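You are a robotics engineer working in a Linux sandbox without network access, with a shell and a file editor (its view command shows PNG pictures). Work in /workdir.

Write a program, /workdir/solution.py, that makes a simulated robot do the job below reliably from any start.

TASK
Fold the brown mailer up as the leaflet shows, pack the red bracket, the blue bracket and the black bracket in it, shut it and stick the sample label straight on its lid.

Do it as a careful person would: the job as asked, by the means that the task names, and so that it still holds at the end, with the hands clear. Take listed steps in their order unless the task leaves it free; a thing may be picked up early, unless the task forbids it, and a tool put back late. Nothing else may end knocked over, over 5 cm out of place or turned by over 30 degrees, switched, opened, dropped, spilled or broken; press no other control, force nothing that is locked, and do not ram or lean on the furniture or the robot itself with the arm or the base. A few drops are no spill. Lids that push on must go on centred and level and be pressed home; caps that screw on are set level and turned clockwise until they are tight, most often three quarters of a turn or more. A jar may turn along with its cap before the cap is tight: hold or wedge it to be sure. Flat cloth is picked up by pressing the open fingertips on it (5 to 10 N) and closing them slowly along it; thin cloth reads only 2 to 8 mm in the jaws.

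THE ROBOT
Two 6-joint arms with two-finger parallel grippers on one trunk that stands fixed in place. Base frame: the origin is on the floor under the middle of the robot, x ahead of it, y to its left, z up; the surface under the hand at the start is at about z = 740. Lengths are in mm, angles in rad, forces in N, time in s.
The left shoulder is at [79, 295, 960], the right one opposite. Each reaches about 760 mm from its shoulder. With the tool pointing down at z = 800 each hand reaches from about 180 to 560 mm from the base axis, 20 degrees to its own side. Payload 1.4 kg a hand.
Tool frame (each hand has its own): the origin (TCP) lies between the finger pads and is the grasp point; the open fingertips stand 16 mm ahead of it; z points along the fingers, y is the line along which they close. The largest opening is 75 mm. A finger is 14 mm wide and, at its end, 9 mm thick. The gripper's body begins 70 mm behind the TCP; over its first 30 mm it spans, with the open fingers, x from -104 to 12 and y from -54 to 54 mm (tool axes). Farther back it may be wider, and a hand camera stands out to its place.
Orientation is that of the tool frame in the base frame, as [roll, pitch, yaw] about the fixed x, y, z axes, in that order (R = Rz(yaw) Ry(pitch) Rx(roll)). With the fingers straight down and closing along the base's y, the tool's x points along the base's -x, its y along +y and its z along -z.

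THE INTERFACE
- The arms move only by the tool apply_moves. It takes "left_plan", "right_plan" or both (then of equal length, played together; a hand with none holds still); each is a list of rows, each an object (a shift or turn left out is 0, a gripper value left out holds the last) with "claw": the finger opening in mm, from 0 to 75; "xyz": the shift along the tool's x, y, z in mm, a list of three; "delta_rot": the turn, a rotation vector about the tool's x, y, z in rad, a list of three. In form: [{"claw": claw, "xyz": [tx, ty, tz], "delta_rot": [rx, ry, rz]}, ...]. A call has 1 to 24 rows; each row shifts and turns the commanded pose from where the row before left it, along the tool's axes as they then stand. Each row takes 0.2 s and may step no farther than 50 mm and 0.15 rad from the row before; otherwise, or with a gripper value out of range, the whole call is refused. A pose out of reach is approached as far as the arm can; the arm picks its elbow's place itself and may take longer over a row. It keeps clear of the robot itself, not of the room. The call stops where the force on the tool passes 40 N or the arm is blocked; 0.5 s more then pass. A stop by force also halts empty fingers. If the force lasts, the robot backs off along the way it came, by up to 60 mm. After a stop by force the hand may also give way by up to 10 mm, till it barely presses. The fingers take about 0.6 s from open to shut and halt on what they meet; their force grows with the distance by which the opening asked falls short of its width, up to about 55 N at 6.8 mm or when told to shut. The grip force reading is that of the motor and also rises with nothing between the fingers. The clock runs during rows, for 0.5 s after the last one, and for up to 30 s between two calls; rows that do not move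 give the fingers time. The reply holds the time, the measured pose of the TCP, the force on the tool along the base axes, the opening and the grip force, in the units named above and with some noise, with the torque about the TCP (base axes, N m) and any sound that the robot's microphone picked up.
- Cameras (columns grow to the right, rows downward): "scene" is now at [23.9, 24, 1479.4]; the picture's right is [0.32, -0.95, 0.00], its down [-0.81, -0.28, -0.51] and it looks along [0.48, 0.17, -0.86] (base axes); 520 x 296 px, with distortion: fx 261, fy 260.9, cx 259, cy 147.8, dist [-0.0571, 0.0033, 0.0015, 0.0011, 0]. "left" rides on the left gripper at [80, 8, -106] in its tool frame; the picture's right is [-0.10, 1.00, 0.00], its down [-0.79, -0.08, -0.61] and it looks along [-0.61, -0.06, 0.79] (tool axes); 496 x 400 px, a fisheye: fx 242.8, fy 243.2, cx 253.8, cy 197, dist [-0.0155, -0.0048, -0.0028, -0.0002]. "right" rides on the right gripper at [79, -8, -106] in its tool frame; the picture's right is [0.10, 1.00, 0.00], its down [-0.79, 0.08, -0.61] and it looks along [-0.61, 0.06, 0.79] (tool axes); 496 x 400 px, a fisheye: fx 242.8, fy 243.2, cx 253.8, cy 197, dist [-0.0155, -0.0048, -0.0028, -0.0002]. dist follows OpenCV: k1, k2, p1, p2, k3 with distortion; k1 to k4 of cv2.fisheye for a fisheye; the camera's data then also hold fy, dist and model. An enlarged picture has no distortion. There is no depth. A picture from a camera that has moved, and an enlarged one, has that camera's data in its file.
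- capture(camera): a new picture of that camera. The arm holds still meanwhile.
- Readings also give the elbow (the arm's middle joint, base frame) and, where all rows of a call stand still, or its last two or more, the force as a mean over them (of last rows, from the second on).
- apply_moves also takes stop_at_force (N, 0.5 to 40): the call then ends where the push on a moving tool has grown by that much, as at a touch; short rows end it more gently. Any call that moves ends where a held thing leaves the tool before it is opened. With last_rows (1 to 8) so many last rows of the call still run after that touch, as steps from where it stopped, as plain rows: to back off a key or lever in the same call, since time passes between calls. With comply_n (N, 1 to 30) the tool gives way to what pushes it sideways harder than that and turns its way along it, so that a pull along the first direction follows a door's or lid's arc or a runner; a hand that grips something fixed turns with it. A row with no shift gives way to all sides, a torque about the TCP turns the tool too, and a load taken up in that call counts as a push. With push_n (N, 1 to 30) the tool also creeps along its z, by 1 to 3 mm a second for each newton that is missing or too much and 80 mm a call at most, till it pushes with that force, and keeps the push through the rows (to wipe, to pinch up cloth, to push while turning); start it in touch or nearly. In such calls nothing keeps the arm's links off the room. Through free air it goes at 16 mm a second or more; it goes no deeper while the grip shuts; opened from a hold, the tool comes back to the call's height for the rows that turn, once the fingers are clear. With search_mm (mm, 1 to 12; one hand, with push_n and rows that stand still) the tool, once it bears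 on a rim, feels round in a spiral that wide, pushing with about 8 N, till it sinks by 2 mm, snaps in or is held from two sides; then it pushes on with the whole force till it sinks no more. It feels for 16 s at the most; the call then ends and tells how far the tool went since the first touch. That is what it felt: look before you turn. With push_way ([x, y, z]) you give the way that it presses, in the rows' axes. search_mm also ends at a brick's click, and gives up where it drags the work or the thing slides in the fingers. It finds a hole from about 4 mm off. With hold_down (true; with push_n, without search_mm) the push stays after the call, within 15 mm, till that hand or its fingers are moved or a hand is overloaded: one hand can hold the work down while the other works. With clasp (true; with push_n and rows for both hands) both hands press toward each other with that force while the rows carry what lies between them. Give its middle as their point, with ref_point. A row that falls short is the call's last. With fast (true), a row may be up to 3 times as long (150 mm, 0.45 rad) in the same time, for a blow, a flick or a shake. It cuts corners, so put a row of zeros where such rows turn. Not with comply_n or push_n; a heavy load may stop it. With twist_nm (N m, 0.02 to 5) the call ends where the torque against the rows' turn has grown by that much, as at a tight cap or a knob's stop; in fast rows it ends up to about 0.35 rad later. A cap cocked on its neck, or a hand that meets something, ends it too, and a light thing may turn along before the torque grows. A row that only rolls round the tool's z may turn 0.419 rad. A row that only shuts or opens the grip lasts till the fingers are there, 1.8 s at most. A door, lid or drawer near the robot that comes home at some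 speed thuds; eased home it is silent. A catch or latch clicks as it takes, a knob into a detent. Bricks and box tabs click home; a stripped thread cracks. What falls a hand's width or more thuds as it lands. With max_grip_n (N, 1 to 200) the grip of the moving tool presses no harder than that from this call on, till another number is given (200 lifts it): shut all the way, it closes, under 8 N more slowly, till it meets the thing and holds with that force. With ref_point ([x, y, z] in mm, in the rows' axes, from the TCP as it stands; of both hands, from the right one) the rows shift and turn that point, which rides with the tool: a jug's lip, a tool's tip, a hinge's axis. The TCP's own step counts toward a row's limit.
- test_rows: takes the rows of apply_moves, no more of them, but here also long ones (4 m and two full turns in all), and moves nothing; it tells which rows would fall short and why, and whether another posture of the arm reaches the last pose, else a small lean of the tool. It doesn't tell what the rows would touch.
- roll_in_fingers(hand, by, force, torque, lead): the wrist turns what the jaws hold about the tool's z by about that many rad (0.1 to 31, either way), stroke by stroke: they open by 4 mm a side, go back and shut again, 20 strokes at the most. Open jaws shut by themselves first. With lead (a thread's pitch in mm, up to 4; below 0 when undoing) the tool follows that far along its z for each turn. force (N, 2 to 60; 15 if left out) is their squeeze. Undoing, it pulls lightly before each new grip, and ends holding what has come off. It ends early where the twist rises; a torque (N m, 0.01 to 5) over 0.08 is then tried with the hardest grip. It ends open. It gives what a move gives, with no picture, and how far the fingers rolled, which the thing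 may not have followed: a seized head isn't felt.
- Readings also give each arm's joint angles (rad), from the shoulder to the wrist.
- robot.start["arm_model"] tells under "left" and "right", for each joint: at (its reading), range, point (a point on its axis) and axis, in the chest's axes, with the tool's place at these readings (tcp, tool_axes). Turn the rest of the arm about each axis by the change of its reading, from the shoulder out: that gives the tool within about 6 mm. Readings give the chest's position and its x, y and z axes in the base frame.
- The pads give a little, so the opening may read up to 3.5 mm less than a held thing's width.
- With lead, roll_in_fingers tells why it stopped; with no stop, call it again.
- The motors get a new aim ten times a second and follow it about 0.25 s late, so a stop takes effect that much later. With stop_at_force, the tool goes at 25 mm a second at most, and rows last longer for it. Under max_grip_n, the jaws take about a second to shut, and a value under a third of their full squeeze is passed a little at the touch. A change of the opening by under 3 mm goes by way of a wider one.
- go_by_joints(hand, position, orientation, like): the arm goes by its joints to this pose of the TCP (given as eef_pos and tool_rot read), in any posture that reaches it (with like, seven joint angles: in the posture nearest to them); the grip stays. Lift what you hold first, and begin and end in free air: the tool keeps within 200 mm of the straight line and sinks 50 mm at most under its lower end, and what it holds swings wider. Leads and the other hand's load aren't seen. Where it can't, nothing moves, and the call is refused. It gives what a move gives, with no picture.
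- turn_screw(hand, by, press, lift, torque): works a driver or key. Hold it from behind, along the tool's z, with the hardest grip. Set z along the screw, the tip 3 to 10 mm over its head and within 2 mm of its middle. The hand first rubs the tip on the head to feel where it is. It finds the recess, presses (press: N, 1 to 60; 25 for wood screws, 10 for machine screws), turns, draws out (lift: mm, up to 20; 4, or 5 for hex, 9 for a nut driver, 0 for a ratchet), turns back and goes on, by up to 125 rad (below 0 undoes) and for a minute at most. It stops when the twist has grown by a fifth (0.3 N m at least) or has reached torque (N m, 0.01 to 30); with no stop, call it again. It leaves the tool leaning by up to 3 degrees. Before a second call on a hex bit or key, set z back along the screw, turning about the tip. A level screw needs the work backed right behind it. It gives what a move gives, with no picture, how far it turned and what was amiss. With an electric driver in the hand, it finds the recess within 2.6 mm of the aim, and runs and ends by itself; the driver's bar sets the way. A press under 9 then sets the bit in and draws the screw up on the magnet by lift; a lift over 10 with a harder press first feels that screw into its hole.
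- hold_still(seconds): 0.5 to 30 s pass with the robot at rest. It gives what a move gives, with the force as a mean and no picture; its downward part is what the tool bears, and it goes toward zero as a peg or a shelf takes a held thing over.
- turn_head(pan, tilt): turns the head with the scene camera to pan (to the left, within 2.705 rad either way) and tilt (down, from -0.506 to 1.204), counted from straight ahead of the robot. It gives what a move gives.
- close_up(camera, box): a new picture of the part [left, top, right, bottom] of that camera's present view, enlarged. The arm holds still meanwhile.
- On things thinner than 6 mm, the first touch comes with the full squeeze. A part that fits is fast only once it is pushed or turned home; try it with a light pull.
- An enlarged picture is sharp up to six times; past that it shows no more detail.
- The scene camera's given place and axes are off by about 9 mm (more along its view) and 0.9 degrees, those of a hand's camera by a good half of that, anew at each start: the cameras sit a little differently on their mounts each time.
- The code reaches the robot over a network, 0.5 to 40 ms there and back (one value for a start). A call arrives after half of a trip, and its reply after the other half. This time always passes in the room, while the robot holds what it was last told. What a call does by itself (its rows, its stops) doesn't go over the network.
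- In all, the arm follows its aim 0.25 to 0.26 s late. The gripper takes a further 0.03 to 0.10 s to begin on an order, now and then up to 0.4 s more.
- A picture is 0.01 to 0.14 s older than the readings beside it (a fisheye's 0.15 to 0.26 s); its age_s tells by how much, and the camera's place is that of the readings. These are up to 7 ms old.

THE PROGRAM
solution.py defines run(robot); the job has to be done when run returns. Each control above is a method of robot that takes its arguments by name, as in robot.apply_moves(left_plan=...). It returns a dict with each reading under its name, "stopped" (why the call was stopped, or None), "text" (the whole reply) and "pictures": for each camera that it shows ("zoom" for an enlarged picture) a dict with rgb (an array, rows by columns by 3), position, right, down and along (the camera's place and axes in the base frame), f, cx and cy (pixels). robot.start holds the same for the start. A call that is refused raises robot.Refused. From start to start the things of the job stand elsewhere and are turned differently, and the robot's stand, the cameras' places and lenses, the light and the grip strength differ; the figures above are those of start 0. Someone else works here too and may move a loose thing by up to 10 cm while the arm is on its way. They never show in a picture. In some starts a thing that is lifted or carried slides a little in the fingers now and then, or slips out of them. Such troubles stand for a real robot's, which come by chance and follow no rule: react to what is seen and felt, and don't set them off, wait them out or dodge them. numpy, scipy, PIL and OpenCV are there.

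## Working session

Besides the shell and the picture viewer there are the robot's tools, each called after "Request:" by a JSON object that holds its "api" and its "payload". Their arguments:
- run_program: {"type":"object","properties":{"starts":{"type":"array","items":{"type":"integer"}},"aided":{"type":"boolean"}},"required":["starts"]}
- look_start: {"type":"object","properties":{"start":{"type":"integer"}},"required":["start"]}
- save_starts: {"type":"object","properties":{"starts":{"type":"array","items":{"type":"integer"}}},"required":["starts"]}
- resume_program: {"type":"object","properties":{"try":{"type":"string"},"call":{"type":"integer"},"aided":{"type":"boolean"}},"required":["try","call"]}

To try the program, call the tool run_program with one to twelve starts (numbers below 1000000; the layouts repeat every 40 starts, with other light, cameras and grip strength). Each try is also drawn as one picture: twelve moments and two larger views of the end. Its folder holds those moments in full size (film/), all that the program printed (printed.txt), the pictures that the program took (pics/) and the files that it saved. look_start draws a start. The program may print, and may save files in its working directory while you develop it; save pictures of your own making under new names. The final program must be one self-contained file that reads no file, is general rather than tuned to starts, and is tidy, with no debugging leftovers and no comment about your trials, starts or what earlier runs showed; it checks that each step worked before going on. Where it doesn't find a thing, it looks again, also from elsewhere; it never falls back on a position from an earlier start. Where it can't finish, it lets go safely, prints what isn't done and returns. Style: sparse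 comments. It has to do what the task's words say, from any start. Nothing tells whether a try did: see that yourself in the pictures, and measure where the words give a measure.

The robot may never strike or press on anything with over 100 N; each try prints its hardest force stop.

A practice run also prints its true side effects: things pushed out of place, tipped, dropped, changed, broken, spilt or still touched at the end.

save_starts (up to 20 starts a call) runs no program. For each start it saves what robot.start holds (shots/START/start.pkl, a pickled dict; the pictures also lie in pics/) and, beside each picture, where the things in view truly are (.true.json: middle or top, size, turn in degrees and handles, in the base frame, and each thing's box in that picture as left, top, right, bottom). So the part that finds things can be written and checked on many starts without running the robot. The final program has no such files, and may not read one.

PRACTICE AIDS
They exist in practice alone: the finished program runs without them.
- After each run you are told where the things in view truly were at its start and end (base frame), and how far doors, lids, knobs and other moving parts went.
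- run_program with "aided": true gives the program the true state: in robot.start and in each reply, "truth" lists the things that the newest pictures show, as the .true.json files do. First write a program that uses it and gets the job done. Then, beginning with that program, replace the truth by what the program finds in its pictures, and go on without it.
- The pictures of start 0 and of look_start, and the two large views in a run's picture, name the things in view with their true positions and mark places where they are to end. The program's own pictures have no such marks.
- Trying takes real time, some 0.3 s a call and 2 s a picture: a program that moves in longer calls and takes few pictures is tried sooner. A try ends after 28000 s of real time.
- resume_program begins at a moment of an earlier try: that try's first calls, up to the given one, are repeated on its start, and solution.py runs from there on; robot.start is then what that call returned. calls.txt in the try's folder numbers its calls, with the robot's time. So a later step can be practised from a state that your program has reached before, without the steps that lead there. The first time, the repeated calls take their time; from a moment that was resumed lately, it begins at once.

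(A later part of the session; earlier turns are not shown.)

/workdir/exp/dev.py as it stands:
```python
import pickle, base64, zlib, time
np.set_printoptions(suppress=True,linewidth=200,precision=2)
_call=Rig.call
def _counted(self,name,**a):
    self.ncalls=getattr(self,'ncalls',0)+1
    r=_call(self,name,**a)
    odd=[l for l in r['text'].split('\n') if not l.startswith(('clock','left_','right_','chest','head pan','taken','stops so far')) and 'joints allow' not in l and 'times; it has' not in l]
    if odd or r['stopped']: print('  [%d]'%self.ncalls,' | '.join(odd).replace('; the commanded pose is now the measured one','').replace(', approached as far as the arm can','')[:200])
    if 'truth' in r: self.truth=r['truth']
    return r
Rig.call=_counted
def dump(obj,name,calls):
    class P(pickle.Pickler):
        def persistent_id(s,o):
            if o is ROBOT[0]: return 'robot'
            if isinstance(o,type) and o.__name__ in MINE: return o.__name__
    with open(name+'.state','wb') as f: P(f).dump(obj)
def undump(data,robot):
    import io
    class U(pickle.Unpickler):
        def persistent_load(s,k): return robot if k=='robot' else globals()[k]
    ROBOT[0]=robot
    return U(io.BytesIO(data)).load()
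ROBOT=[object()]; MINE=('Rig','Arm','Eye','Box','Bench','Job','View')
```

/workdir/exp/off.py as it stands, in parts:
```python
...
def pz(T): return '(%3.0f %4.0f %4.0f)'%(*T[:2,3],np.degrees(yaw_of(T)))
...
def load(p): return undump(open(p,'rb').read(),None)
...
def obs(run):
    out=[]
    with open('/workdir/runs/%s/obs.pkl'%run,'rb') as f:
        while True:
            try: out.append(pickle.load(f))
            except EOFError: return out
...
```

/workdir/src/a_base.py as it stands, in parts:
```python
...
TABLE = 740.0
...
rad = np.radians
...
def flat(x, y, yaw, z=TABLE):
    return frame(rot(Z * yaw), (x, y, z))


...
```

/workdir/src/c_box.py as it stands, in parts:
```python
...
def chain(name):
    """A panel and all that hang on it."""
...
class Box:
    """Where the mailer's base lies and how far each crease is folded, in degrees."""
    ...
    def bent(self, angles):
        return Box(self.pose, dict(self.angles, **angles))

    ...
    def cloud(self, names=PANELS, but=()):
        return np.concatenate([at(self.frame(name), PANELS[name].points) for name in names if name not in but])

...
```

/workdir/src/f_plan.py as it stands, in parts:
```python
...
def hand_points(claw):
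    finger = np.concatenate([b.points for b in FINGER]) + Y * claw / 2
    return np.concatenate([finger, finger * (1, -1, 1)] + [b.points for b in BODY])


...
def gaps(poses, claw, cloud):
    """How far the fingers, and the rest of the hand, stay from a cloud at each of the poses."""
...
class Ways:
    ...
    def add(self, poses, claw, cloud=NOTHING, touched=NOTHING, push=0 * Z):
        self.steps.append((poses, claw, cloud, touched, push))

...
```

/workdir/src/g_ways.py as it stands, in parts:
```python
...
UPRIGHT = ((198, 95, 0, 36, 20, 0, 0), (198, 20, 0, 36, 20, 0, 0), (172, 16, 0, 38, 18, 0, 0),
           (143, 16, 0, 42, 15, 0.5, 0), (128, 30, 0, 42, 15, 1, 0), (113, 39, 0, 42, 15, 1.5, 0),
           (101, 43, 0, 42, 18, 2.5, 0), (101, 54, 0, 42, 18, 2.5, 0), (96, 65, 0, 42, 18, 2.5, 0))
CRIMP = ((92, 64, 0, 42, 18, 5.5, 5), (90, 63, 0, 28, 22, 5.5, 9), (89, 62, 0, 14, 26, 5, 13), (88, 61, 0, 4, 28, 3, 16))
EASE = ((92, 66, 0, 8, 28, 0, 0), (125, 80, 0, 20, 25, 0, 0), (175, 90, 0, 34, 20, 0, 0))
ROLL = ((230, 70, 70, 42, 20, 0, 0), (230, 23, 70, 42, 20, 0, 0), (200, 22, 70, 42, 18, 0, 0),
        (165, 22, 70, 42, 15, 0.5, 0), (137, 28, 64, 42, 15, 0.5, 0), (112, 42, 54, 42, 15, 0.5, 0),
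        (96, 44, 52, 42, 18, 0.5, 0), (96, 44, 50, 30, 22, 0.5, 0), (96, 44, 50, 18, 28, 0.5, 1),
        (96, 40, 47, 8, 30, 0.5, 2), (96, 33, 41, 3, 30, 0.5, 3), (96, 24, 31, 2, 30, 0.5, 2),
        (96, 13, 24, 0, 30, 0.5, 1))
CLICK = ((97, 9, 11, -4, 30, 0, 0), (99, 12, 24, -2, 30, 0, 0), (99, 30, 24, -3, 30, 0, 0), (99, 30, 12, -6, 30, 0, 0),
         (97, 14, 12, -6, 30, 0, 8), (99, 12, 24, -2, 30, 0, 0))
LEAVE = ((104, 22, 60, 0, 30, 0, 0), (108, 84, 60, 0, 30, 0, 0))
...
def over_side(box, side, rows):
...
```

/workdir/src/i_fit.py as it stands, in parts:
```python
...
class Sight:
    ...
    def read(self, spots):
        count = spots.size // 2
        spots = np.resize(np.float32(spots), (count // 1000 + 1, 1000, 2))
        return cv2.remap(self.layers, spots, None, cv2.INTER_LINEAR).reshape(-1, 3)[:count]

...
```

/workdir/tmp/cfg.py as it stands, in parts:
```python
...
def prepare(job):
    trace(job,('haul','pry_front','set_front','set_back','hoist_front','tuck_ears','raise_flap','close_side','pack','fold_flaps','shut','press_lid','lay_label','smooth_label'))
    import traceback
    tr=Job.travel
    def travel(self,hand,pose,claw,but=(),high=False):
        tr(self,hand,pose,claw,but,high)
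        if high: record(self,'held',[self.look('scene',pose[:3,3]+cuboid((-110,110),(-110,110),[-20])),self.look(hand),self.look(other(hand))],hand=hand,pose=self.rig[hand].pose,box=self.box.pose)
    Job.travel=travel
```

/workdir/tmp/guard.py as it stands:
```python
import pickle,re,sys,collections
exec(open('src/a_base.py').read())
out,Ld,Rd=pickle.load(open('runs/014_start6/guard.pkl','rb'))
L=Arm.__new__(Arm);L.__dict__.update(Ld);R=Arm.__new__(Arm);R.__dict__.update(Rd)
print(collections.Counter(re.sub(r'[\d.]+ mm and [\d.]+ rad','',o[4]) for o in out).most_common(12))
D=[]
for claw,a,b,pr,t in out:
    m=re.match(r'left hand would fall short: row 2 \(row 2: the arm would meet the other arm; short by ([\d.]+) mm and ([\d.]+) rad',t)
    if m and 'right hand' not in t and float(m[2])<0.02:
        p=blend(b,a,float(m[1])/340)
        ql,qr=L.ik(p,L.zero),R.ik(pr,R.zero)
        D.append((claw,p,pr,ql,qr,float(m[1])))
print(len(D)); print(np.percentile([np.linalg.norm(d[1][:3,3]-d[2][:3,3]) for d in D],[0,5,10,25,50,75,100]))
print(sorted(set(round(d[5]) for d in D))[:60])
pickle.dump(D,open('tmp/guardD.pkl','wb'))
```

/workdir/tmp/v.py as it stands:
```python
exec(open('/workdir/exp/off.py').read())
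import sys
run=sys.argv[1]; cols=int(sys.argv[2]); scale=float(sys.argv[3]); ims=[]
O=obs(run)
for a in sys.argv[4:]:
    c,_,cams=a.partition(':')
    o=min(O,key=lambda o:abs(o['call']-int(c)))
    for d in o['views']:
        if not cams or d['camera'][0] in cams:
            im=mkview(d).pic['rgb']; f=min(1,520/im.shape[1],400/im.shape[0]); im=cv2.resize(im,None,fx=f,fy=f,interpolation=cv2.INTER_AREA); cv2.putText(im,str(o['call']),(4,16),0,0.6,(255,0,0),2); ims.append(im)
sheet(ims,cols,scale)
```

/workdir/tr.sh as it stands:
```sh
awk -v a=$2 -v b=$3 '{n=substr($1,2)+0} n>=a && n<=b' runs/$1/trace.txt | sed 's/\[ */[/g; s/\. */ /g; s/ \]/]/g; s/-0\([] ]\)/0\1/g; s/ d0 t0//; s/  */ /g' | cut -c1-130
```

```bash
cd /workdir; sed -n 76,250p src/f_plan.py; cat tmp/s2.py | head -20
```

```text
def as_read(arm, poses):
    return arm.fk(arm.solve(poses))


def apart(a, b):
    """The least gap between each of the arm postures a and all of the postures b."""
    b = b[np.isfinite(b).all((1, 2))]
    b, radii = b.reshape(-1, 3), np.tile(GUARDS, len(b))
    squares = (a * a).sum(-1)[..., None] + (b * b).sum(-1) - 2 * a @ b.T
    return ((np.sqrt(np.maximum(squares, 0)) - radii).min(-1, initial=999) - GUARDS).min(-1)


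def gaps(poses, claw, cloud):
    """How far the fingers, and the rest of the hand, stay from a cloud at each of the poses."""
    found, cloud = np.full((2, len(poses)), 99.0), np.float32(np.c_[cloud, np.ones(len(cloud))].T)
    for first in range(0, len(poses) if cloud.size else 0, 64):
        points = np.float32(np.linalg.inv(poses[first:first + 64])[:, :3].swapaxes(0, 1)) @ cloud
        found[1, first:first + 64] = np.min([b.distance(points) for b in BODY], 0)
        points[1] = np.abs(points[1]) - claw / 2
        found[0, first:first + 64] = np.min([b.distance(points) for b in FINGER], 0)
    return found


# ---------------------------------------------------------------- what stands about

class Bench:
    """The bench's front edge, and blocks (pose of the middle, half sizes) around all that must not be touched."""

    def __init__(self):
        self.front = 0.0
        self.blocks = {}

    def put(self, name, pose, xs, ys, zs):
        limits = vec(xs, ys, zs)
        self.blocks[name] = pose @ frame(p=limits.mean(1)), np.ptp(limits, axis=1) / 2

    def without(self, *names):
        bench = Bench()
        bench.front, bench.blocks = self.front, {name: block for name, block in self.blocks.items() if name not in names}
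        return bench

    def solids(self, *names):
        return [np.maximum(at(pose, half * vec(*product((-1, 1), repeat=3))), (-9999, -9999, TABLE))
                for name, (pose, half) in self.blocks.items() if name in names]

    def distance(self, points, radii=0.0, but=()):
        """The least gap to the blocks for each of a stack of point sets."""
        least, points = np.full(len(points), 50.0), np.ascontiguousarray(np.moveaxis(points, -1, 0), np.float32)
        low, high = points.min(2).T - np.max(radii) - 50, points.max(2).T + np.max(radii) + 50
        for name, (pose, half) in self.blocks.items():
            extent = np.abs(pose[:3, :3]) @ half
            near = ((low < pose[:3, 3] + extent) & (high > pose[:3, 3] - extent)).all(1)
            if name not in but and near.any():
                local = np.tensordot(np.float32(pose[:3, :3].T), points[:, near] - np.float32(pose[:3, 3, None, None]), 1)
                beyond = np.abs(local) - np.float32(half[:, None, None])
                found = np.sqrt((np.maximum(beyond, 0) ** 2).sum(0)) + np.minimum(beyond.max(0), 0)
                least[near] = np.minimum(least[near], (found - radii).min(1))
        return least


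def trunk_gap(points):
    x, y, z = np.moveaxis(points, -1, 0)
    return np.minimum(*[np.hypot(np.maximum(a, 0), np.maximum(b, 0)) + np.minimum(np.maximum(a, b), 0)
                        for a, b in ((x - 166, z - 864), (x - 88, np.minimum(np.abs(y) - 240, z - 1000)))])


def reach(arm, poses):
    """How far, in mm, each pose is from the limits of the arm's reach."""
    q = arm.solve(poses)
    free = np.minimum(np.minimum(arm.margin(q), 2.5 - q[..., 2]) * 150, 64 * (q[..., 2] - CROOK) ** 2) - 3
    return np.where(free > 0, free, -99)


def told(arm, poses, pushes):
    """Where the arm has to be told to go to press at these poses, and how far that stretches it."""
    q = np.nan_to_num(arm.solve(poses))
    more = arm.strain(q, pushes)
    stretch = arm.stretch(q, q + more)
    return arm.truly(q + more / np.maximum(stretch, 1)[:, None]), stretch


def postures(arm, legs):
    """The postures that an arm will pass through, or be told to, along legs."""
    poses, _, pushes = map(np.array, zip(*legs))
    return balls(arm, as_read(arm, np.r_[poses, told(arm, poses, pushes)[0]]))


def leeway(arm, bench, poses, claw, mate=None, but=(), push=0 * Z):
    """The least room that each pose leaves to the arm's limits, the trunk, the clutter and the other arm."""
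    free = reach(arm, poses)
    k = np.flatnonzero(free > 0)
    if len(k):
        b, hand = balls(arm, poses[k]), spread(poses[k], hand_points(claw))
        found = [free[k], bench.distance(hand, 4, but), bench.distance(b[:, LINKS], RADII[LINKS] + 4)]
        stances = [(poses[k], b, hand)]
        if np.abs(push).max() > 3:
            orders, stretch = told(arm, poses[k], np.broadcast_to(push, (len(poses), 3))[k])
            found.append(125 - 100 * stretch)
            stances.append((orders, balls(arm, orders), spread(orders, hand_points(claw))))
        for stance, b, hand in stances:
            found += [(trunk_gap(b) - RADII).min(1), trunk_gap(hand).min(1)]
            if mate is not None:
                found.append(0.7 * apart(balls(arm, as_read(arm, stance)), mate) - 4)
        free[k] = np.nan_to_num(np.min(found, 0), nan=-99)
    return free


def elbow_room(poses, claw, cloud, touched):
    """The least room that each pose leaves to the bench top and the mailer. The fingers may meet `touched`."""
    upper = hand_points(claw)
    free = (poses[:, 2, :3] @ upper[upper[:, 2] < -20].T).min(1) + poses[:, 2, 3] - TABLE
    k = np.flatnonzero(free > -5)
    fingers, body = gaps(poses[k], claw, touched)
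    free[k] = np.min([free[k], body, np.where(fingers > 0, 99, 12 + 4 * fingers), *gaps(poses[k], claw, cloud)], 0)
    return free


def link_room(arm, poses, cloud):
    """The least room that the wrist and forearm leave to the mailer."""
    centres, cloud = balls(arm, poses)[:, LINKS], cloud[cloud[:, 2] > TABLE + 40][::2]
    squares = (centres * centres).sum(-1)[..., None] + (cloud * cloud).sum(-1) - 2 * centres @ cloud.T
    return (np.sqrt(np.abs(squares.min(-1, initial=1e4))) - RADII[LINKS]).min(1)


# ---------------------------------------------------------------- choosing among ways to move

class Ways:
    """Ways for a hand to do one thing: each step has a stack of tool poses, one for each way."""

    def __init__(self, hand, cost=0.0, but=()):
        self.hand, self.cost, self.but, self.steps, self.grip = hand, cost, but, [], 0
        self.helper, self.together = None, slice(None)

    def helped(self, helper, together=slice(None)):
        """Names ways for the other hand, one of which has to fit in beside these steps."""
        self.helper, self.together = helper, together
        return self

    def add(self, poses, claw, cloud=NOTHING, touched=NOTHING, push=0 * Z):
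        self.steps.append((poses, claw, cloud, touched, push))

    def rooms(self, arm, bench, mate, steps):
        free = np.full(len(steps[0][0]), 99.0)
        for poses, claw, _, _, push in steps:
            k = np.flatnonzero(free > -12)
            free[k] = np.minimum(free[k], leeway(arm, bench, poses[k], claw, mate, self.but, push))
        for poses, claw, cloud, touched, _ in steps:
            k = np.flatnonzero(free > -12)
            free[k] = np.min([free[k], elbow_room(poses[k], claw, cloud, touched), link_room(arm, poses[k], cloud) + 3], 0)
        return free

    def straying(self, near):
        """A cost for starting away from where the hand is."""
        return 0 if near is None else np.minimum(np.linalg.norm((self.steps[0][0] - near) * (20, 20, 20, 0.1), axis=(1, 2)), 6)

    def scores(self, free, near=None):
        return np.minimum(free, 8) + np.minimum(free, 24) / 4 + 3 * np.minimum(free, 0) - self.cost - self.straying(near)

    def shared(self, rig, bench, steps, helping, free, order):
        """The room that is left to both hands, for the first few ways of an order."""
        left = np.full(len(free), -99.0)
        for k in order:
            if free[k] > left.max() < 10:
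                mate = postures(rig[self.hand], [(poses[k], claw, push) for poses, claw, _, _, push in steps[self.together]])
                left[k] = min(free[k], self.helper.rooms(rig[self.helper.hand], bench, mate, helping).max())
        return left

    def choose(self, rig, bench, mate=None, near=None):
        """Notes the best way's number, legs, room and score."""
        free = self.rooms(rig[self.hand], bench, mate, self.steps)
        if self.helper:
            free = self.shared(rig, bench, self.steps, self.helper.steps, free, np.argsort(-self.scores(free, near))[:12])
        scores = self.scores(free, near)
exec(open('exp/off.py').read())
for f in sorted(glob.glob('runs/134_*/log.txt')):
    d=f.split('/')[1]; seen=set()
    L=open(f).read()
    for m in re.finditer(r'^close_side (lef|rig) #(\d+).*\n +place (stay|\(.*?\))',L,re.M):
        if m[1] in seen: continue
        seen.add(m[1]); j=load('runs/%s/s%s.state'%(d,m[2])); side='left' if m[1]=='lef' else 'right'; rig=j.rig
        if m[3]!='stay':
            x,y,a=map(float,m[3][1:-1].split()); j.box=j.box.moved(flat(x,y,rad(a)))
        pin=side_pin(j.box,other(side)); w=j.choose([pin],j.postures(rolling(j.box,side).helped(pin)))
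        mate=postures(rig[other(side)],w.legs[1:])
        print(d,side,pz(j.box.pose),'pin %.0f'%w.room,'roll %.0f'%rolling(j.box,side).choose(rig,j.bench,mate).room,end='')
        why2(rig,j.bench,crimping(j.box,side),mate,6)
```

```bash
cd /workdir; cat > tmp/w1.py <<'E'
exec(open('exp/off.py').read())
for nm,rows in (('crimp',UPRIGHT+CRIMP+EASE),('roll',ROLL+CLICK+LEAVE)):
  print(nm)
  b0=Box(flat(400,0,rad(-90)),None) if False else None
  j=load('runs/135_start48/s421.state')
  b=j.box.bent({'front':86,'back':86,'lid':0,'left wing':0,'right wing':0,'left front ear':84,'left back ear':84})
  w=over_side(b,'left',rows)
  for row,(poses,claw,*_) in zip(rows,w.steps):
    lid=b.cloud(chain('lid')); lid10=b.bent({'left wing':12}).cloud(chain('lid')); fr=b.cloud(['front','left front ear']); bk=b.cloud(['back'])
    up=hand_points(claw); up=up[up[:,2]<-20]
    low=(poses[:,2,:3]@up.T).min(1)+poses[:,2,3]-TABLE
    print(row[:5],'lid',gaps(poses,claw,lid).min(0).round(),gaps(poses,claw,lid10).min(0).round(),'front',gaps(poses,claw,b.cloud(['front'])).min(0).round(),'back',gaps(poses,claw,bk).min(0).round(),'table',low.round())
E
OMP_NUM_THREADS=1 python3 tmp/w1.py | sed 's/\. */ /g; s/  */ /g'; sed -n 1,19p src/f_plan.py | grep -n "AMPLE ="
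```

```text
crimp
(198, 95, 0, 36, 20) lid [28 28 28 ] [28 28 28 ] front [28 28 28 ] back [28 28 28 ] table [122 121 113 ]
(198, 20, 0, 36, 20) lid [28 28 28 ] [28 28 28 ] front [28 28 28 ] back [28 28 28 ] table [47 46 38 ]
(172, 16, 0, 38, 18) lid [28 28 28 ] [28 28 28 ] front [28 28 28 ] back [28 28 28 ] table [42 41 36 ]
(143, 16, 0, 42, 15) lid [28 28 28 ] [28 28 28 ] front [28 28 28 ] back [28 28 28 ] table [39 39 36 ]
(128, 30, 0, 42, 15) lid [14 14 17 ] [15 15 15 ] front [28 28 28 ] back [28 28 28 ] table [53 53 50 ]
(113, 39, 0, 42, 15) lid [-1 4 8 ] [0 2 6 ] front [28 28 28 ] back [28 28 28 ] table [62 62 59 ]
(101, 43, 0, 42, 18) lid [-5 0 8 ] [-5 -4 1 ] front [28 28 28 ] back [28 28 28 ] table [66 65 57 ]
(101, 54, 0, 42, 18) lid [-1 6 14 ] [-5 -1 7 ] front [28 28 28 ] back [28 28 28 ] table [77 76 68 ]
(96, 65, 0, 42, 18) lid [ 4 12 20 ] [-2 5 13 ] front [28 28 28 ] back [28 28 28 ] table [88 87 79 ]
(92, 64, 0, 42, 18) lid [ 2 9 17 ] [-5 2 10 ] front [28 28 28 ] back [28 28 28 ] table [87 86 78 ]
(90, 63, 0, 28, 22) lid [ 7 15 24 ] [-1 8 16 ] front [28 28 28 ] back [28 28 28 ] table [95 94 87 ]
(89, 62, 0, 14, 26) lid [18 27 28 ] [ 9 19 28 ] front [28 28 28 ] back [28 28 28 ] table [100 98 90 ]
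(88, 61, 0, 4, 28) lid [20 28 28 ] [18 27 28 ] front [28 28 28 ] back [28 28 28 ] table [102 100 91 ]
(92, 66, 0, 8, 28) lid [23 28 28 ] [21 28 28 ] front [28 28 28 ] back [28 28 28 ] table [106 104 94 ]
(125, 80, 0, 20, 25) lid [28 28 28 ] [28 28 28 ] front [28 28 28 ] back [28 28 28 ] table [116 114 106 ]
(175, 90, 0, 34, 20) lid [28 28 28 ] [28 28 28 ] front [28 28 28 ] back [28 28 28 ] table [118 117 111 ]
roll
(230, 70, 70, 42, 20) lid [28 28 28 ] [28 28 28 ] front [28 28 28 ] back [28 28 28 ] table [93 92 91 ]
(230, 23, 70, 42, 20) lid [28 28 28 ] [28 28 28 ] front [28 28 28 ] back [28 28 28 ] table [46 45 44 ]
(200, 22, 70, 42, 18) lid [28 28 28 ] [28 28 28 ] front [28 28 28 ] back [28 28 28 ] table [45 44 43 ]
(165, 22, 70, 42, 15) lid [11 20 28 ] [ 6 14 24 ] front [28 28 28 ] back [28 28 28 ] table [45 45 44 ]
(137, 28, 64, 42, 15) lid [-3 7 16 ] [-8 0 9 ] front [28 28 28 ] back [28 28 28 ] table [51 51 50 ]
(112, 42, 54, 42, 15) lid [-1 5 12 ] [-5 2 9 ] front [28 28 28 ] back [28 28 28 ] table [65 65 64 ]
(96, 44, 52, 42, 18) lid [-6 1 8 ] [-8 -2 4 ] front [28 28 28 ] back [28 28 28 ] table [67 66 65 ]
(96, 44, 50, 30, 22) lid [-2 4 12 ] [-7 -1 4 ] front [28 28 28 ] back [28 28 28 ] table [75 73 72 ]
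(96, 44, 50, 18, 28) lid [ 7 14 24 ] [-1 5 15 ] front [28 28 28 ] back [28 28 28 ] table [80 78 71 ]
(96, 40, 47, 8, 30) lid [12 20 28 ] [ 4 11 21 ] front [28 28 28 ] back [28 28 28 ] table [79 77 65 ]
(96, 33, 41, 3, 30) lid [12 21 28 ] [ 4 13 21 ] front [28 28 28 ] back [28 28 28 ] table [74 72 59 ]
(96, 24, 31, 2, 30) lid [12 21 28 ] [ 4 12 20 ] front [28 28 23 ] back [28 28 28 ] table [65 63 50 ]
(96, 13, 24, 0, 30) lid [12 20 28 ] [ 3 11 21 ] front [28 21 15 ] back [28 28 28 ] table [55 52 40 ]
(97, 9, 11, -4, 30) lid [ 9 20 27 ] [ 4 13 22 ] front [24 18 11 ] back [28 28 28 ] table [49 46 34 ]
(99, 12, 24, -2, 30) lid [11 19 28 ] [ 4 12 22 ] front [27 20 13 ] back [28 28 28 ] table [52 50 38 ]
(99, 30, 24, -3, 30) lid [13 20 28 ] [ 7 14 23 ] front [28 28 27 ] back [28 28 28 ] table [70 67 55 ]
(99, 30, 12, -6, 30) lid [10 18 28 ] [ 9 15 24 ] front [28 28 26 ] back [28 28 28 ] table [69 66 53 ]
(97, 14, 12, -6, 30) lid [ 9 18 27 ] [ 5 15 23 ] front [27 20 14 ] back [28 28 28 ] table [53 50 37 ]
(99, 12, 24, -2, 30) lid [11 19 28 ] [ 4 12 22 ] front [27 20 13 ] back [28 28 28 ] table [52 50 38 ]
(104, 22, 60, 0, 30) lid [12 21 28 ] [ 5 12 20 ] front [28 28 21 ] back [28 28 28 ] table [64 61 49 ]
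(108, 84, 60, 0, 30) lid [28 28 28 ] [28 28 28 ] front [28 28 28 ] back [28 28 28 ] table [126 123 111 ]
5:AMPLE = 28  # gaps are not told apart beyond this
```

```bash
cd /workdir; cat > tmp/ro2.py <<'E'
exec(open('exp/off.py').read())
import sys
for run in sys.argv[1:]:
  for d in sorted(glob.glob('runs/%s_*'%run)):
    L=open(d+'/log.txt').read(); O=[o for o in obs(d[5:]) if o['kind']=='box']
    steps=[(m[1],m[2],int(m[3])) for m in re.finditer(r'^(\w+) ?(\w*) #(\d+)',L,re.M)]+[('end','',9999)]
    done=set()
    for k,(n,sd,c) in enumerate(steps):
        if n=='close_side' and sd not in done:
            done.add(sd); side='left' if sd=='lef' else 'right'
            c0=[s[2] for s in steps[:k] if s[0]=='raise_flap'][-1]; out=[]; last=None
            for o in O:
                if c0<o['call']<=steps[k+1][2]:
                    a=o['true'][1]; v=tuple(round(a[side+' '+x]) for x in ('outer','top','inner'))
                    if last is None or max(abs(np.subtract(v,last)))>6: out.append('%d/%d/%d'%v); last=v; fb='(%d %d w%d)'%(a['front'],a['back'],a[side+' wing'])
            cl=[int(m[1]) for m in re.finditer(r'\[(\d+)\][^\n]*click',L) if c<int(m[1])<steps[k+1][2]]
            print(d[5:].replace('_start',':'),sd[0],' '.join(out[1:]),fb,'OK' if cl else '')
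E
OMP_NUM_THREADS=1 python3 tmp/ro2.py 134 135
```

```text
134:41 l 0/40/47 1/9/47 1/7/21 52/27/76 (85 86 w1) 
134:42 l 0/15/34 1/13/14 38/13/14 52/31/72 (85 85 w1) 
134:44 l 0/40/11 1/30/-2 38/30/-2 90/79/100 (85 86 w1) OK
134:44 r 0/9/48 1/8/18 90/79/100 (85 86 w-9) OK
134:47 l 0/7/47 39/5/20 52/30/72 (85 81 w1) 
134:51 l 0/6/50 40/4/22 51/31/71 (81 82 w1) 
134:52 l 0/40/12 1/29/-1 38/29/-1 90/83/96 (84 86 w1) OK
134:52 r 0/40/24 0/0/24 0/0/0 3/1/27 3/8/41 3/2/27 39/3/22 77/65/25 77/28/25 (84 84 w-7) 
134:53 l 0/22/27 1/17/7 37/17/7 52/33/68 (79 86 w1) 
134:56 l 0/40/43 1/10/43 1/8/22 38/8/22 52/24/71 (87 86 w0) 
134:59 l 0/29/17 1/23/4 36/23/4 90/81/98 (85 86 w1) OK
134:59 r 0/26/9 8/26/9 8/18/4 38/18/4 68/24/7 (83 83 w86) 
134:63 l 0/35/13 39/28/-1 71/39/76 65/44/58 52/44/58 (85 87 w0) 
134:76 l 0/31/20 1/26/0 39/26/0 90/81/98 (85 86 w1) OK
134:76 r 0/31/17 1/29/5 90/79/100 (83 85 w-10) OK
134:79 l 0/34/8 38/26/-1 (81 80 w0) 
134:79 r 1/40/5 0/1/5 0/21/22 4/21/5 92/59/4 (85 83 w56) 
135:43 l 0/1/1 0/40/7 0/32/-2 37/32/-2 49/36/0 90/81/98 (85 86 w0) OK
135:43 r 0/40/3 0/4/3 0/30/10 5/22/4 37/22/4 50/21/0 90/77/102 (83 83 w87) OK
135:45 l 0/44/7 38/29/-2 52/58/2 90/81/98 (85 86 w1) OK
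135:45 r 0/40/2 0/3/2 0/40/12 1/34/-1 40/28/-1 52/56/2 90/79/100 (85 85 w-15) OK
135:48 l 0/43/11 39/29/-2 50/34/-1 52/32/67 (84 82 w13) 
135:50 l 0/41/8 1/28/-2 43/38/1 52/33/67 (83 84 w5) 
135:55 l 0/44/9 1/30/-2 38/30/-2 50/40/1 52/38/71 (82 83 w63) 
135:57 l 0/43/8 38/29/-1 52/42/2 90/86/94 (85 86 w0) OK
135:57 r 0/3/12 0/3/1 0/44/9 1/30/-2 52/37/-1 90/80/100 (85 85 w-9) OK
135:58 l 0/46/9 39/28/-2 42/38/0 52/33/68 (87 86 w49) 
135:61 l 0/42/8 1/29/-2 37/29/-2 49/38/0 52/34/69 (86 79 w47) 
135:64 l 0/42/9 1/31/-2 38/31/-2 49/37/0 52/33/66 (85 86 w13) 
135:65 l 0/40/7 39/28/-2 50/36/0 52/32/66 (82 86 w3) 
```

```bash
cd /workdir; diff keep/src_134/g_ways.py src/g_ways.py | grep '^<' | cut -c1-150; diff keep/src_134/n_job.py src/n_job.py | grep '^<' | cut -c1-150 | head -50; grep -l "lt=" runs/*/trace.txt | tail -12 | tr '\n' ' '
```

```text
< CURL = ((228, 22, 75, 0, 0), (226, -1, 75, 0, 0), (225, 0, 75, 0, 1), (208, 0, 75, 4.5, 1), (212, 0, 75, 10, 1),
<         (211, 16, 75, 10, 0), (205, 31, 75, 9, 0), (194, 44, 66, 7, 0), (178, 52, 50, 4, 0), (160, 54, 32, 2, 0),
< def curling(box, side, weight=4):
<                  rest if x > 170 else NOTHING, push=inward * force - Z * down * weight)
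< ROLL = ((230, 70, 70, 42, 20, 0, 0), (230, 17, 70, 42, 20, 0, 0), (200, 16, 70, 42, 18, 0, 0),
<         (165, 16, 70, 42, 15, 0.5, 0), (139, 24, 62, 42, 15, 0.5, 0), (112, 40, 50, 42, 15, 0.5, 0),
<         (96, 44, 50, 42, 18, 0.5, 0), (96, 44, 50, 30, 22, 0.5, 0), (96, 44, 50, 18, 28, 0.5, 1),
< def rolling(box, side):
<     """One finger raises the outer wall while the other rolls the inner wall over it."""
<     for x, z, claw, lean, forward, force, down in ROLL + CLICK + LEAVE:
<                  [roll, pin, copy(roll).helped(pin, slice(5, None, 4))])
< def packing_work(box):
<     return Work(LID_PLACE, right=([box] + [box.moved(box.pose @ frame(p=vec(x, -20, -30))) for x in (-20, 20)], ways))
<         """Legs against whose push the other hand, which pins the mailer, leans."""
<         leaning = [(pin.aim, pin.claw, pin.push * Z - leg[2] * (0.85, 0.85, 0)) for leg in legs]
<         self.rig.move(step, 0.07, rest, **{hand: legs, pin.hand: leaning})
<     def curl(self, side, weight):
<         legs, arm = self.approach(lambda: [curling(self.box, side, weight)]).legs, self.rig[side]
<         return sum(self.box.angles[name] for name in flap(side)[1:]) > 88 and not self.rolled(side)
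<         for weight in (4, 6, 3, 8, None):
<             if not weight:
<             self.curl(side, weight)
<         for wall in ("front", "back") * (not self.locked):
<             if self.box.angles[wall] < 85 and self.choose([nudging(self.box, side, wall)]).room > -3:
<                 self.nudge_wall(side, wall)
<             if not self.packed:
<                 self.make_room(packing_work(self.box), [flap_work(self.box)])
<         path = slide(self.bench, self.box, self.find_place([work], [self.label_work()]))[0]
<         poses = path @ inv(self.box.pose) @ arm.aim
<         free = leeway(arm, self.bench, poses, 6, posture(self.rig[other(hand)]))
<                 if not raised or self.furled(side):
<             if tries[what] > 12:
runs/128_start6/trace.txt runs/128_start9/trace.txt runs/135_start43/trace.txt runs/135_start45/trace.txt runs/135_start48/trace.txt runs/135_start50/trace.txt runs/135_start55/trace.txt runs/135_start57/trace.txt runs/135_start58/trace.txt runs/135_start61/trace.txt runs/135_start64/trace.txt runs/135_start65/trace.txt 
```

```bash
cd /workdir; for r in 134_start44 134_start59 135_start43 135_start50 135_start65 135_start64; do echo $r; awk '/ w7[0-9]\.[0-9]\/70 |\/70 g/{f=1} f&&/ m l /{print; if(++n>=15) exit}' <(grep -A400 -m1 "m l \[-20[0-9].*/70 " runs/$r/trace.txt) | sed 's/\[ */[/g; s/\. */ /g; s/ \]/]/g; s/-0\([] ]\)/0\1/g; s/ d0 t0//; s/  */ /g; s/ m l//; s/\] \[[-0-9 ]*\]/]/; s/^#[0-9]*//; s/ err //; s/ [0-9]\// \//' | sed -n 3,14p | tr '\n' '|'; echo; done
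```

```text
134_start44
 [-137 0 46][2 -1 5] w70 /70 g0 F3 | [-115 0 51][1 -1 5] w62 /62 g0 F2 | [-99 7 63][-6 5 5] w49 /50 g0 F5 | [-87 11 71][-9 9 8] w49 /50 g0 F6 | [-75 6 62][0 4 4] w50 /50 g1 F4 | [-75 5 57][-3 2 3] w50 /50 g2 F3 | [-79 7 49][-6 3 2] w47 /47 g4 F6 | [-77 15 43][-1 9 5] w41 /41 g1 F7 | [-84 7 29][-3 1 1] w30 /31 g2 F5 | [-87 7 25][-3 1 9] w24 /24 g12 F14 | [-92 10 26][-1 3 14] w13 /11 g20 F15 | [-89 4 18][-2 -2 3] w24 /24 g0 F3 |
134_start59
 [-132 -4 40][7 -4 0] w69 /70 g0 F9 | [-117 3 48][-1 1 2] w61 /62 g0 F4 | [-94 7 59][-1 5 1] w50 /50 g0 F5 | [-79 7 59][-2 5 -3] w50 /50 g0 F3 | [-73 6 58][1 4 0] w50 /50 g0 F5 | [-71 5 55][1 2 1] w49 /50 g0 F2 | [-70 5 46][3 1 -1] w48 /47 g2 F3 | [-73 7 37][3 1 -1] w41 /41 g1 F4 | [-79 7 27][2 2 -1] w30 /31 g1 F4 | [-81 9 16][3 3 0] w24 /24 g2 F4 | [-89 11 13][2 4 1] w11 /11 g4 F4 | [-87 7 12][0 1 -3] w23 /24 g0 F2 |
135_start43
 [-138 -1 49][1 -2 2] w70 /70 g0 F3 | [-115 1 53][-2 0 2] w63 /64 g0 F3 | [-93 4 62][-1 1 1] w54 /54 g0 F2 | [-77 4 64][0 2 1] w52 /52 g0 F4 | [-79 2 58][-4 0 0] w50 /50 g2 F4 | [-79 0 53][-7 -2 -1] w50 /50 g2 F4 | [-72 1 46][1 -3 0] w47 /47 g0 F2 | [-75 2 34][0 -4 -3] w41 /41 g2 F4 | [-81 4 28][0 -2 0] w30 /31 g1 F4 | [-82 6 20][2 0 4] w24 /24 g10 F9 | [-91 7 20][1 1 8] w12 /11 g12 F13 | [-86 8 20][1 2 5] w23 /24 g0 F3 |
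135_start50
 [-137 -1 50][2 -2 3] w69 /70 g0 F3 | [-116 0 52][-3 -1 2] w63 /64 g0 F3 | [-95 5 60][-3 2 -1] w54 /54 g0 F3 | [-78 4 63][-2 3 0] w51 /52 g0 F2 | [-78 3 59][-3 1 1] w50 /50 g2 F5 | [-72 4 56][0 1 2] w50 /50 g0 F3 | [-71 5 48][1 0 2] w47 /47 g0 F5 | [-77 6 37][-2 1 0] w40 /41 g3 F5 | [-80 7 29][0 1 1] w30 /31 g1 F5 | [-84 10 20][0 4 4] w22 /24 g2 F5 | [-88 11 15][3 5 3] w8 /11 g42 F4 | [-85 10 14][2 4 -2] w23 /24 g0 F3 |
135_start65
 [-135 1 48][4 0 2] w70 /70 g0 F3 | [-113 2 53][0 1 3] w63 /64 g0 F2 | [-89 4 64][3 2 3] w53 /54 g0 F4 | [-76 4 65][1 3 2] w51 /52 g0 F4 | [-77 3 61][-3 2 3] w49 /50 g1 F3 | [-71 4 58][1 1 3] w49 /50 g0 F3 | [-71 4 49][2 0 3] w47 /47 g0 F4 | [-75 5 38][0 -1 0] w38 /41 g4 F8 | [-80 7 29][0 1 1] w30 /31 g1 F5 | [-83 7 18][1 1 2] w22 /24 g4 F4 | [-89 9 14][3 3 1] w11 /11 g6 F5 | [-83 8 15][4 2 0] w24 /24 g0 F1 |
135_start64
 [-138 0 51][1 -1 4] w69 /70 g0 F2 | [-112 -1 53][2 -2 2] w64 /64 g0 F3 | [-91 0 64][1 -2 2] w53 /54 g0 F2 | [-76 1 66][0 0 3] w52 /52 g0 F3 | [-72 0 63][2 -2 4] w50 /50 g0 F2 | [-71 1 58][2 -2 4] w50 /50 g0 F2 | [-70 2 50][2 -3 4] w47 /47 g2 F4 | [-74 3 39][1 -2 1] w38 /41 g1 F5 | [-81 4 29][0 -2 1] w28 /31 g2 F5 | [-85 5 20][-1 -1 3] w15 /24 g4 F2 | [-92 6 17][-1 0 5] w11 /11 g5 F4 | [-86 5 18][1 -1 3] w24 /24 g0 F2 |
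```

```bash
cd /workdir; sed -n 28,125p src/b_rig.py
```

```text
    def __init__(self, robot):
        self.robot = robot
        self.arms = {h: Arm(h, robot.start) for h in HANDS}
        self.last, self.clicks = robot.start, 0
        self.eyes = {name: Eye(pic) for name, pic in robot.start["pictures"].items()}
        for hand, arm in self.arms.items():
            self.eyes[hand].nominal = inv(arm.fk(arm.q)) @ camera_pose(robot.start["pictures"][hand])

    def __getitem__(self, hand):
        return self.arms[hand]

    def call(self, name, **args):
        reply = getattr(self.robot, name)(**args)
        if "left_eef_pos" in reply:
            self.last = reply
            for arm in self.arms.values():
                arm.note(reply)
        self.clicks += sum(line.count("click") for line in reply["text"].splitlines() if line.startswith("heard"))
        return reply

    def wait(self, seconds):
        self.call("hold_still", seconds=seconds)

    def send(self, rows):
        """One call of rows, each a dict hand -> (commanded pose, opening)."""
        plans = {}
        for hand in rows[0]:
            arm = self[hand]
            plans[hand + "_plan"] = plan = []
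            for pose, arm.claw in (row[hand] for row in rows):
                step = inv(arm.command) @ pose
                shift, turn = step[:3, 3].round(1), rotvec(step[:3, :3]).round(3)
                plan.append({"xyz": shift.tolist(), "delta_rot": turn.tolist(), "claw": float(np.clip(arm.claw, 0, 75))})
                arm.command = arm.command @ frame(rot(turn), shift)
        return self.heed(self.call("apply_moves", **plans))

    def heed(self, reply):
        """Notes what a stop, or a pose not reached, has done to the commanded poses."""
        for hand, arm in self.arms.items():
            short = re.search(hand + r" hand out of reach.*?: row ([\d, ]+)\(.*?short by ([\d.]+) mm and ([\d.]+) rad", reply["text"])
            if short:
                arm.astray += len(short[1].split(",")) * (1 + float(short[2]) + 60 * float(short[3]))
            if reply["stopped"]:
                arm.command, arm.astray = arm.read, 0.0
        return reply

    def play(self, rows, restore=True):
        """Plays rows, and takes them up again where card has merely slid out of the fingers.
        Any stop relaxes both arms, so an idle hand has its push restored."""
        holds = {hand: (arm.command, arm.claw) for hand, arm in self.arms.items()}
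        moving, slips = list(rows[0]), 0
        while rows:
            batch, here = [], {hand: self[hand].command for hand in rows[0]}
            for row in rows:
                count = int(max(max(np.divide(gap(here[h], row[h][0]), (49, 0.147))) for h in row)) + 1
                batch += [{h: (blend(here[h], row[h][0], (k + 1) / count), row[h][1]) for h in row} for k in range(count)]
                here = {h: row[h][0] for h in row}
            reply, rows = self.send(batch[:24]), batch[24:]
            if "meet the other arm" in reply["text"]:
                for hand in here:
                    self[hand].astray += 99
                    self[hand].forget()
                raise Cramped("the arms are in each other's way")
            why = reply["stopped"] or ("a hand fell short" if max(self[hand].astray for hand in here) > 25 else "")
            if "left the tool" in why and slips < 4:
                done = int(re.search(r"in row (\d+)", reply["text"])[1])
                rows, slips = [dict(holds, **row) for row in batch[done - 1:]], slips + 1
            elif why:
                for hand in moving:
                    self[hand].forget()
                idle = {hand: hold for hand, hold in holds.items() if hand not in moving}
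                if reply["stopped"] and idle and restore:
                    self.play([idle], False)
                raise (Stopped if reply["stopped"] else Failed)(why)

    def move(self, step=25.0, turn=0.12, rest=0, **ways):
        """ways: hand -> leg or legs; a leg is a true pose, or (pose, opening), or (pose, opening, push)."""
        ways = {h: w if isinstance(w, list) else [w] for h, w in ways.items()}
        rows, here = [], {h: (self[h].aim, self[h].claw, self[h].push) for h in ways}
        for k in range(max(map(len, ways.values()))):
            goals = {}
            for hand, way in ways.items():
                leg = way[min(k, len(way) - 1)]
                leg = leg if isinstance(leg, tuple) else (leg,)
                goals[hand] = leg + (None, here[hand][1], np.zeros(3))[len(leg):]
            count = int(np.ceil(max(max(*np.divide(gap(here[h][0], goals[h][0]), (step, turn)), 1,
                                        np.linalg.norm(goals[h][2] - here[h][2]) / 4) for h in ways)))
            for s in np.arange(1, count + 1) / count:
                rows.append({})
                for hand in ways:
                    (a, ca, fa), (b, cb, fb) = here[hand], goals[hand]
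                    rows[-1][hand] = self[hand].order(blend(a, b, s), fa + s * (fb - fa)), ca + s * (cb - ca)
            here = goals
        self.play(rows + rows[-1:] * rest)

    def go(self, hand, legs, step=6.0, turn=0.07, rest=1):
        self.move(step, turn, rest, **{hand: legs})
```

```bash
cd /workdir; for s in 54 60; do python3 lg.py 135:$s | cut -c1-330 | tail -14; done; for s in 45 57; do python3 lg.py 135:$s | cut -c1-260 | tail -9; done
```

```text
set_front #153 225s; place (380 230 -100) 14 [] 1s; #171 (382 239 -100) d9 front=49; #175 rbe=3; set_front left room 1; #199 front=39
lift_front #199 325s; place (380 230 -100) 13 ['-14'] 3s; #217 (385 237 -102) d10 front=49
set_front #220 374s; place (380 230 -100) 13 [] 1s; #258 (389 239 -100) d13; #276 (381 231 -101) d11; pin right room 0; set_front left room 1; #304 front=40
lift_front #304 561s; place stay 12 ['-14'] 2s; #322 (386 239 -102) d10 front=50
set_front #325 598s; place (380 230 -100) 13 [] 2s; set_front left room 1; #371 front=40
lift_front #371 705s; place (380 230 -100) 13 ['-99'] 4s; #389 (387 236 -101) d10 front=49
set_front #392 751s; place (380 230 -100) 13 [] 2s; #429 (387 238 -101) d11; #447 (382 231 -100) d10; #451 rbe=-0; set_front left room 1; #475 front=40
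lift_front #475 917s; place stay 13 ['-99'] 3s; #494 (388 238 -101) d10 front=49
set_front #497 962s; place (380 230 -100) 13 [] 1s; #515 (386 238 -101) d11; #534 (388 237 -101) d11; #552 (380 234 -101) d11; pin right room 1; set_front left room 1; #580 front=40
lift_front #580 1123s; place stay 10 ['-99'] 5s; #599 (382 241 -103) d9 front=50
set_front #602 1173s; place (380 230 -100) 15 [] 1s; #605 li=-3; pin right room 3; set_front left room 1; #648 front=40
lift_front #648 1262s; place (380 230 -100) 14 ['-14'] 2s; #667 (385 237 -102) d10 front=49
set_front #670 1304s
GAVE UP couldn't set front wall upright
lift_front #77 111s; #98 front=3
lift_front #98 142s; #127 (322 267 -79) d5 front=20
lift_front #127 179s; #130 lfe=3 rfe=3; #152 front=72 lo=3 lfe=1
set_front #152 231s; place (340 255 -70) 14 [] 1s; #171 (342 249 -70) d6 rfe=-0; #175 ro=3; pin right room -4; [180] (left hand): 40N; in set_front
WTT set front wall upright: (left hand): 40N; withdraw #181; #193 lt=-4 rt=-5 ri=3; #200 rt=-9 ri=6
set_front #200 319s; place (340 255 -80) 9 [] 1s; #215 (329 260 -78) d13; pin right room -3; [240] (left hand): force on tool passed its limit at 45 N (readings are from after stop) (hand on other arm); in set_front
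WTT set front wall upright: (left hand): force on tool passed its limit at 45 N (readings are from after stop) (hand on other arm); withdraw #241; #253 ri=2 rbe=4; #259 rt=-13 ri=9
set_front #259 451s; place stay 10 [] 1s; #263 rbe=2; pin right room -2(x2); in set_front
WTT set front wall upright: (left hand): force on tool passed its limit at 43 N (readings are from after stop) (hand on other arm); withdraw #270; #282 rt=-18 ri=13; ERR#282 rt:-18/1
set_front #288 532s; place stay 9 [] 1s; #292 lt=-6 ri=16; ERR#292 ri:16/0 rt:-18/1; pin right room -3(x2); in set_front
WTT set front wall upright: (left hand): force on tool passed its limit at 45 N (readings are from after stop) (hand on other arm); withdraw #299; #311 ri=13; ERR#311 rt:-18/1
set_front #317 597s; place stay 8 [] 0s; ERR#321 ri:16/0 rt:-19/1; pin right room -3(x2); in set_front
WTT set front wall upright: (left hand): force on tool passed its limit at 45 N (readings are from after stop) (hand on other arm); withdraw #328; #340 rt=-22 ri=18
set_front #347 675s
pack red #733 1701s; place (360 55 -90) 13 ['-99'] 7s; #740 front=89; #752 (357 58 -89) d5 front=86; carry right room 0
pack bla #777 1784s; carry right room 3
pack blu #804 1827s; carry right room -6; #817 (353 62 -90) d6 lid=-2 tuck=-1 rw=-12; #831 lfe=87
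fold_flaps #831 1874s; place (420 80 -90) 6 [] 11s; #835 tuck=2 rfe=86; #856 rw=-8; ERR#856 rw:-8/-0; #866 back=88 tuck=-1 lw=30 rw=-6; #883 (422 71 -82) d27 lw=171; #895 (425 70 -82) d4 lid=2 tuck=51; #909 back=86 lw=174 rbe=91 rw=32; #928 (430 69 -84) d7 bac
shut #935 2217s; #947 (422 55 -71) d4 tuck=57 lbe=91; #956 (427 58 -66) d15 lid=80 tuck=78 lbe=95; ERR#956 tuck:78/93
press_lid #963 2288s; #975 front=89 lid=94 tuck=82
lay_label #975 2317s; lay_label right room 3; no sample label in scene
smooth_label #1001 2384s; label [ 0. -7.] -0.7; #1025 rfe=84
end #1025 2433s
pack red #690 1634s; place (480 80 -90) 16 ['-15'] 5s
pack bla #730 1701s
pack blu #757 1738s; blue bracket in right off [ 3. -7.] 2.0; carry right room 2; #769 lw=-0
fold_flaps #783 1778s; place (420 30 -90) 5 [] 10s; #786 tuck=-0; #807 back=88 lid=-3 rw=-5; #817 lw=30; #832 (418 34 -89) d5 lw=173; #844 tuck=52 lbe=93 rfe=87; #848 back=85 lid=1 lo=86 ro=92; #858 rw=33; #873 lw=104 rw=173; place (400 105 -80) 1 ['-99'] 8s; 
shut #880 2076s; #884 lfe=93; #892 rw=105; #902 (406 106 -76) d13 back=92 lid=88 tuck=86 lo=90; ERR#902 tuck:86/94
press_lid #909 2142s; #912 rfe=85; #921 front=88
lay_label #921 2166s; lay_label right room 2; no sample label in scene
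smooth_label #947 2233s; #967 lfe=95; label [ -7. -10.] 1.9
end #971 2277s
```

```bash
cd /workdir; bash tr.sh 135_start54 172 199; python3 lg.py 135:54 80 160 | cut -c1-200; bash tr.sh 135_start45 150 260 | grep -n "m l" | tail -8; cat > tmp/w2.py <<'E'
exec(open('exp/off.py').read())
j=load('runs/135_start54/s153.state'); O=obs('135_start54')
for o in O:
    if 165<o['call']<202 and o['kind']=='box':
        print(o['call'],pz(o['true'][0]) if 'pz' in globals() else o['true'][0][:2,3].round(),o['true'][1]['front'],o['true'][3],[ (h,v['robot'][0].shape) for h,v in zip('abc',o['views']) if 0])
E
OMP_NUM_THREADS=1 python3 tmp/w2.py; python3 tmp/v.py 135_start54 3 0.8 188 199
```

```text
#177 m r [127 30 16] err [2 -1 -1] [0 0 0] w61 9/62 g0 F6 
#178 m r [120 26 8] err [0 1 1] [0 0 0] w61 9/62 g0 F9 
#179 m r [123 27 4] err [3 2 -3] [1 -1 0] w61 9/62 g0 F18 
#184 m l [-24 -97 27] err [-2 1 4] [0 1 0] w0 0/0 g40 F2 
#186 m l [-16 -14 28] err [6 9 -2] [1 -1 -1] w0 0/0 g40 F2 
#187 m l [0 -19 12] err [22 5 -17] [0 -7 -2] w0 0/0 g39 F2 
#188 w l [0 -19 12] err [22 4 -18] [0 -7 -2] w0 0/0 g40 F1 
#190 m l [-31 -80 64] err [1 2 -4] [0 0 0] w0 0/0 g40 F9 
#191 m r [121 26 8] err [1 2 1] [0 0 0] w61 9/62 g0 F13 
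#192 g r [121 25 7] err [1 1 0] [0 0 0] w61 9/62 g0 F1 
#193 m r [140 45 39] err [1 1 1] [1 0 0] w61 9/62 g0 F2 
== 135:54 
lift_front #82 120s; #101 front=4
lift_front #101 146s; #128 front=19
lift_front #128 179s; place (380 230 -100) 13 ['-99'] 3s; #150 (417 229 -101) d37 front=45; ERR#150 6views
set_front #153 225s; place (380 230 -100) 14 [] 1s
36:#227 m l [-8 -63 92] err [0 1 2] [0 0 0] w30 3/30 g0 F2 
38:#233 m l [-32 44 44] err [-2 3 1] [1 0 0] w0 1/0 g42 F4 
40:#235 m l [-29 17 5] err [1 -11 -5] [-2 0 0] w0 1/0 g42 F13 
43:#238 m l [-29 63 71] err [1 -2 -2] [-1 0 0] w0 1/0 g42 F15 
47:#252 m l [-30 -62 39] err [-2 0 0] [0 0 0] w26 0/26 g0 F1 
48:#253 m l [-27 -64 36] err [1 -2 -3] [0 0 0] w26 0/26 g0 F1 
50:#256 m l [143 -5 39] err [1 -2 0] [0 0 0] w2 1/0 g59 F2 
52:#258 m l [-28 -68 85] err [0 0 2] [0 0 0] w26 1/26 g0 F6 
171 (382 239 -101) 48.8 0 []
175 (382 239 -101) 48.8 0 []
182 (382 239 -101) 48.7 0 []
199 (382 239 -101) 38.4 0 []
```

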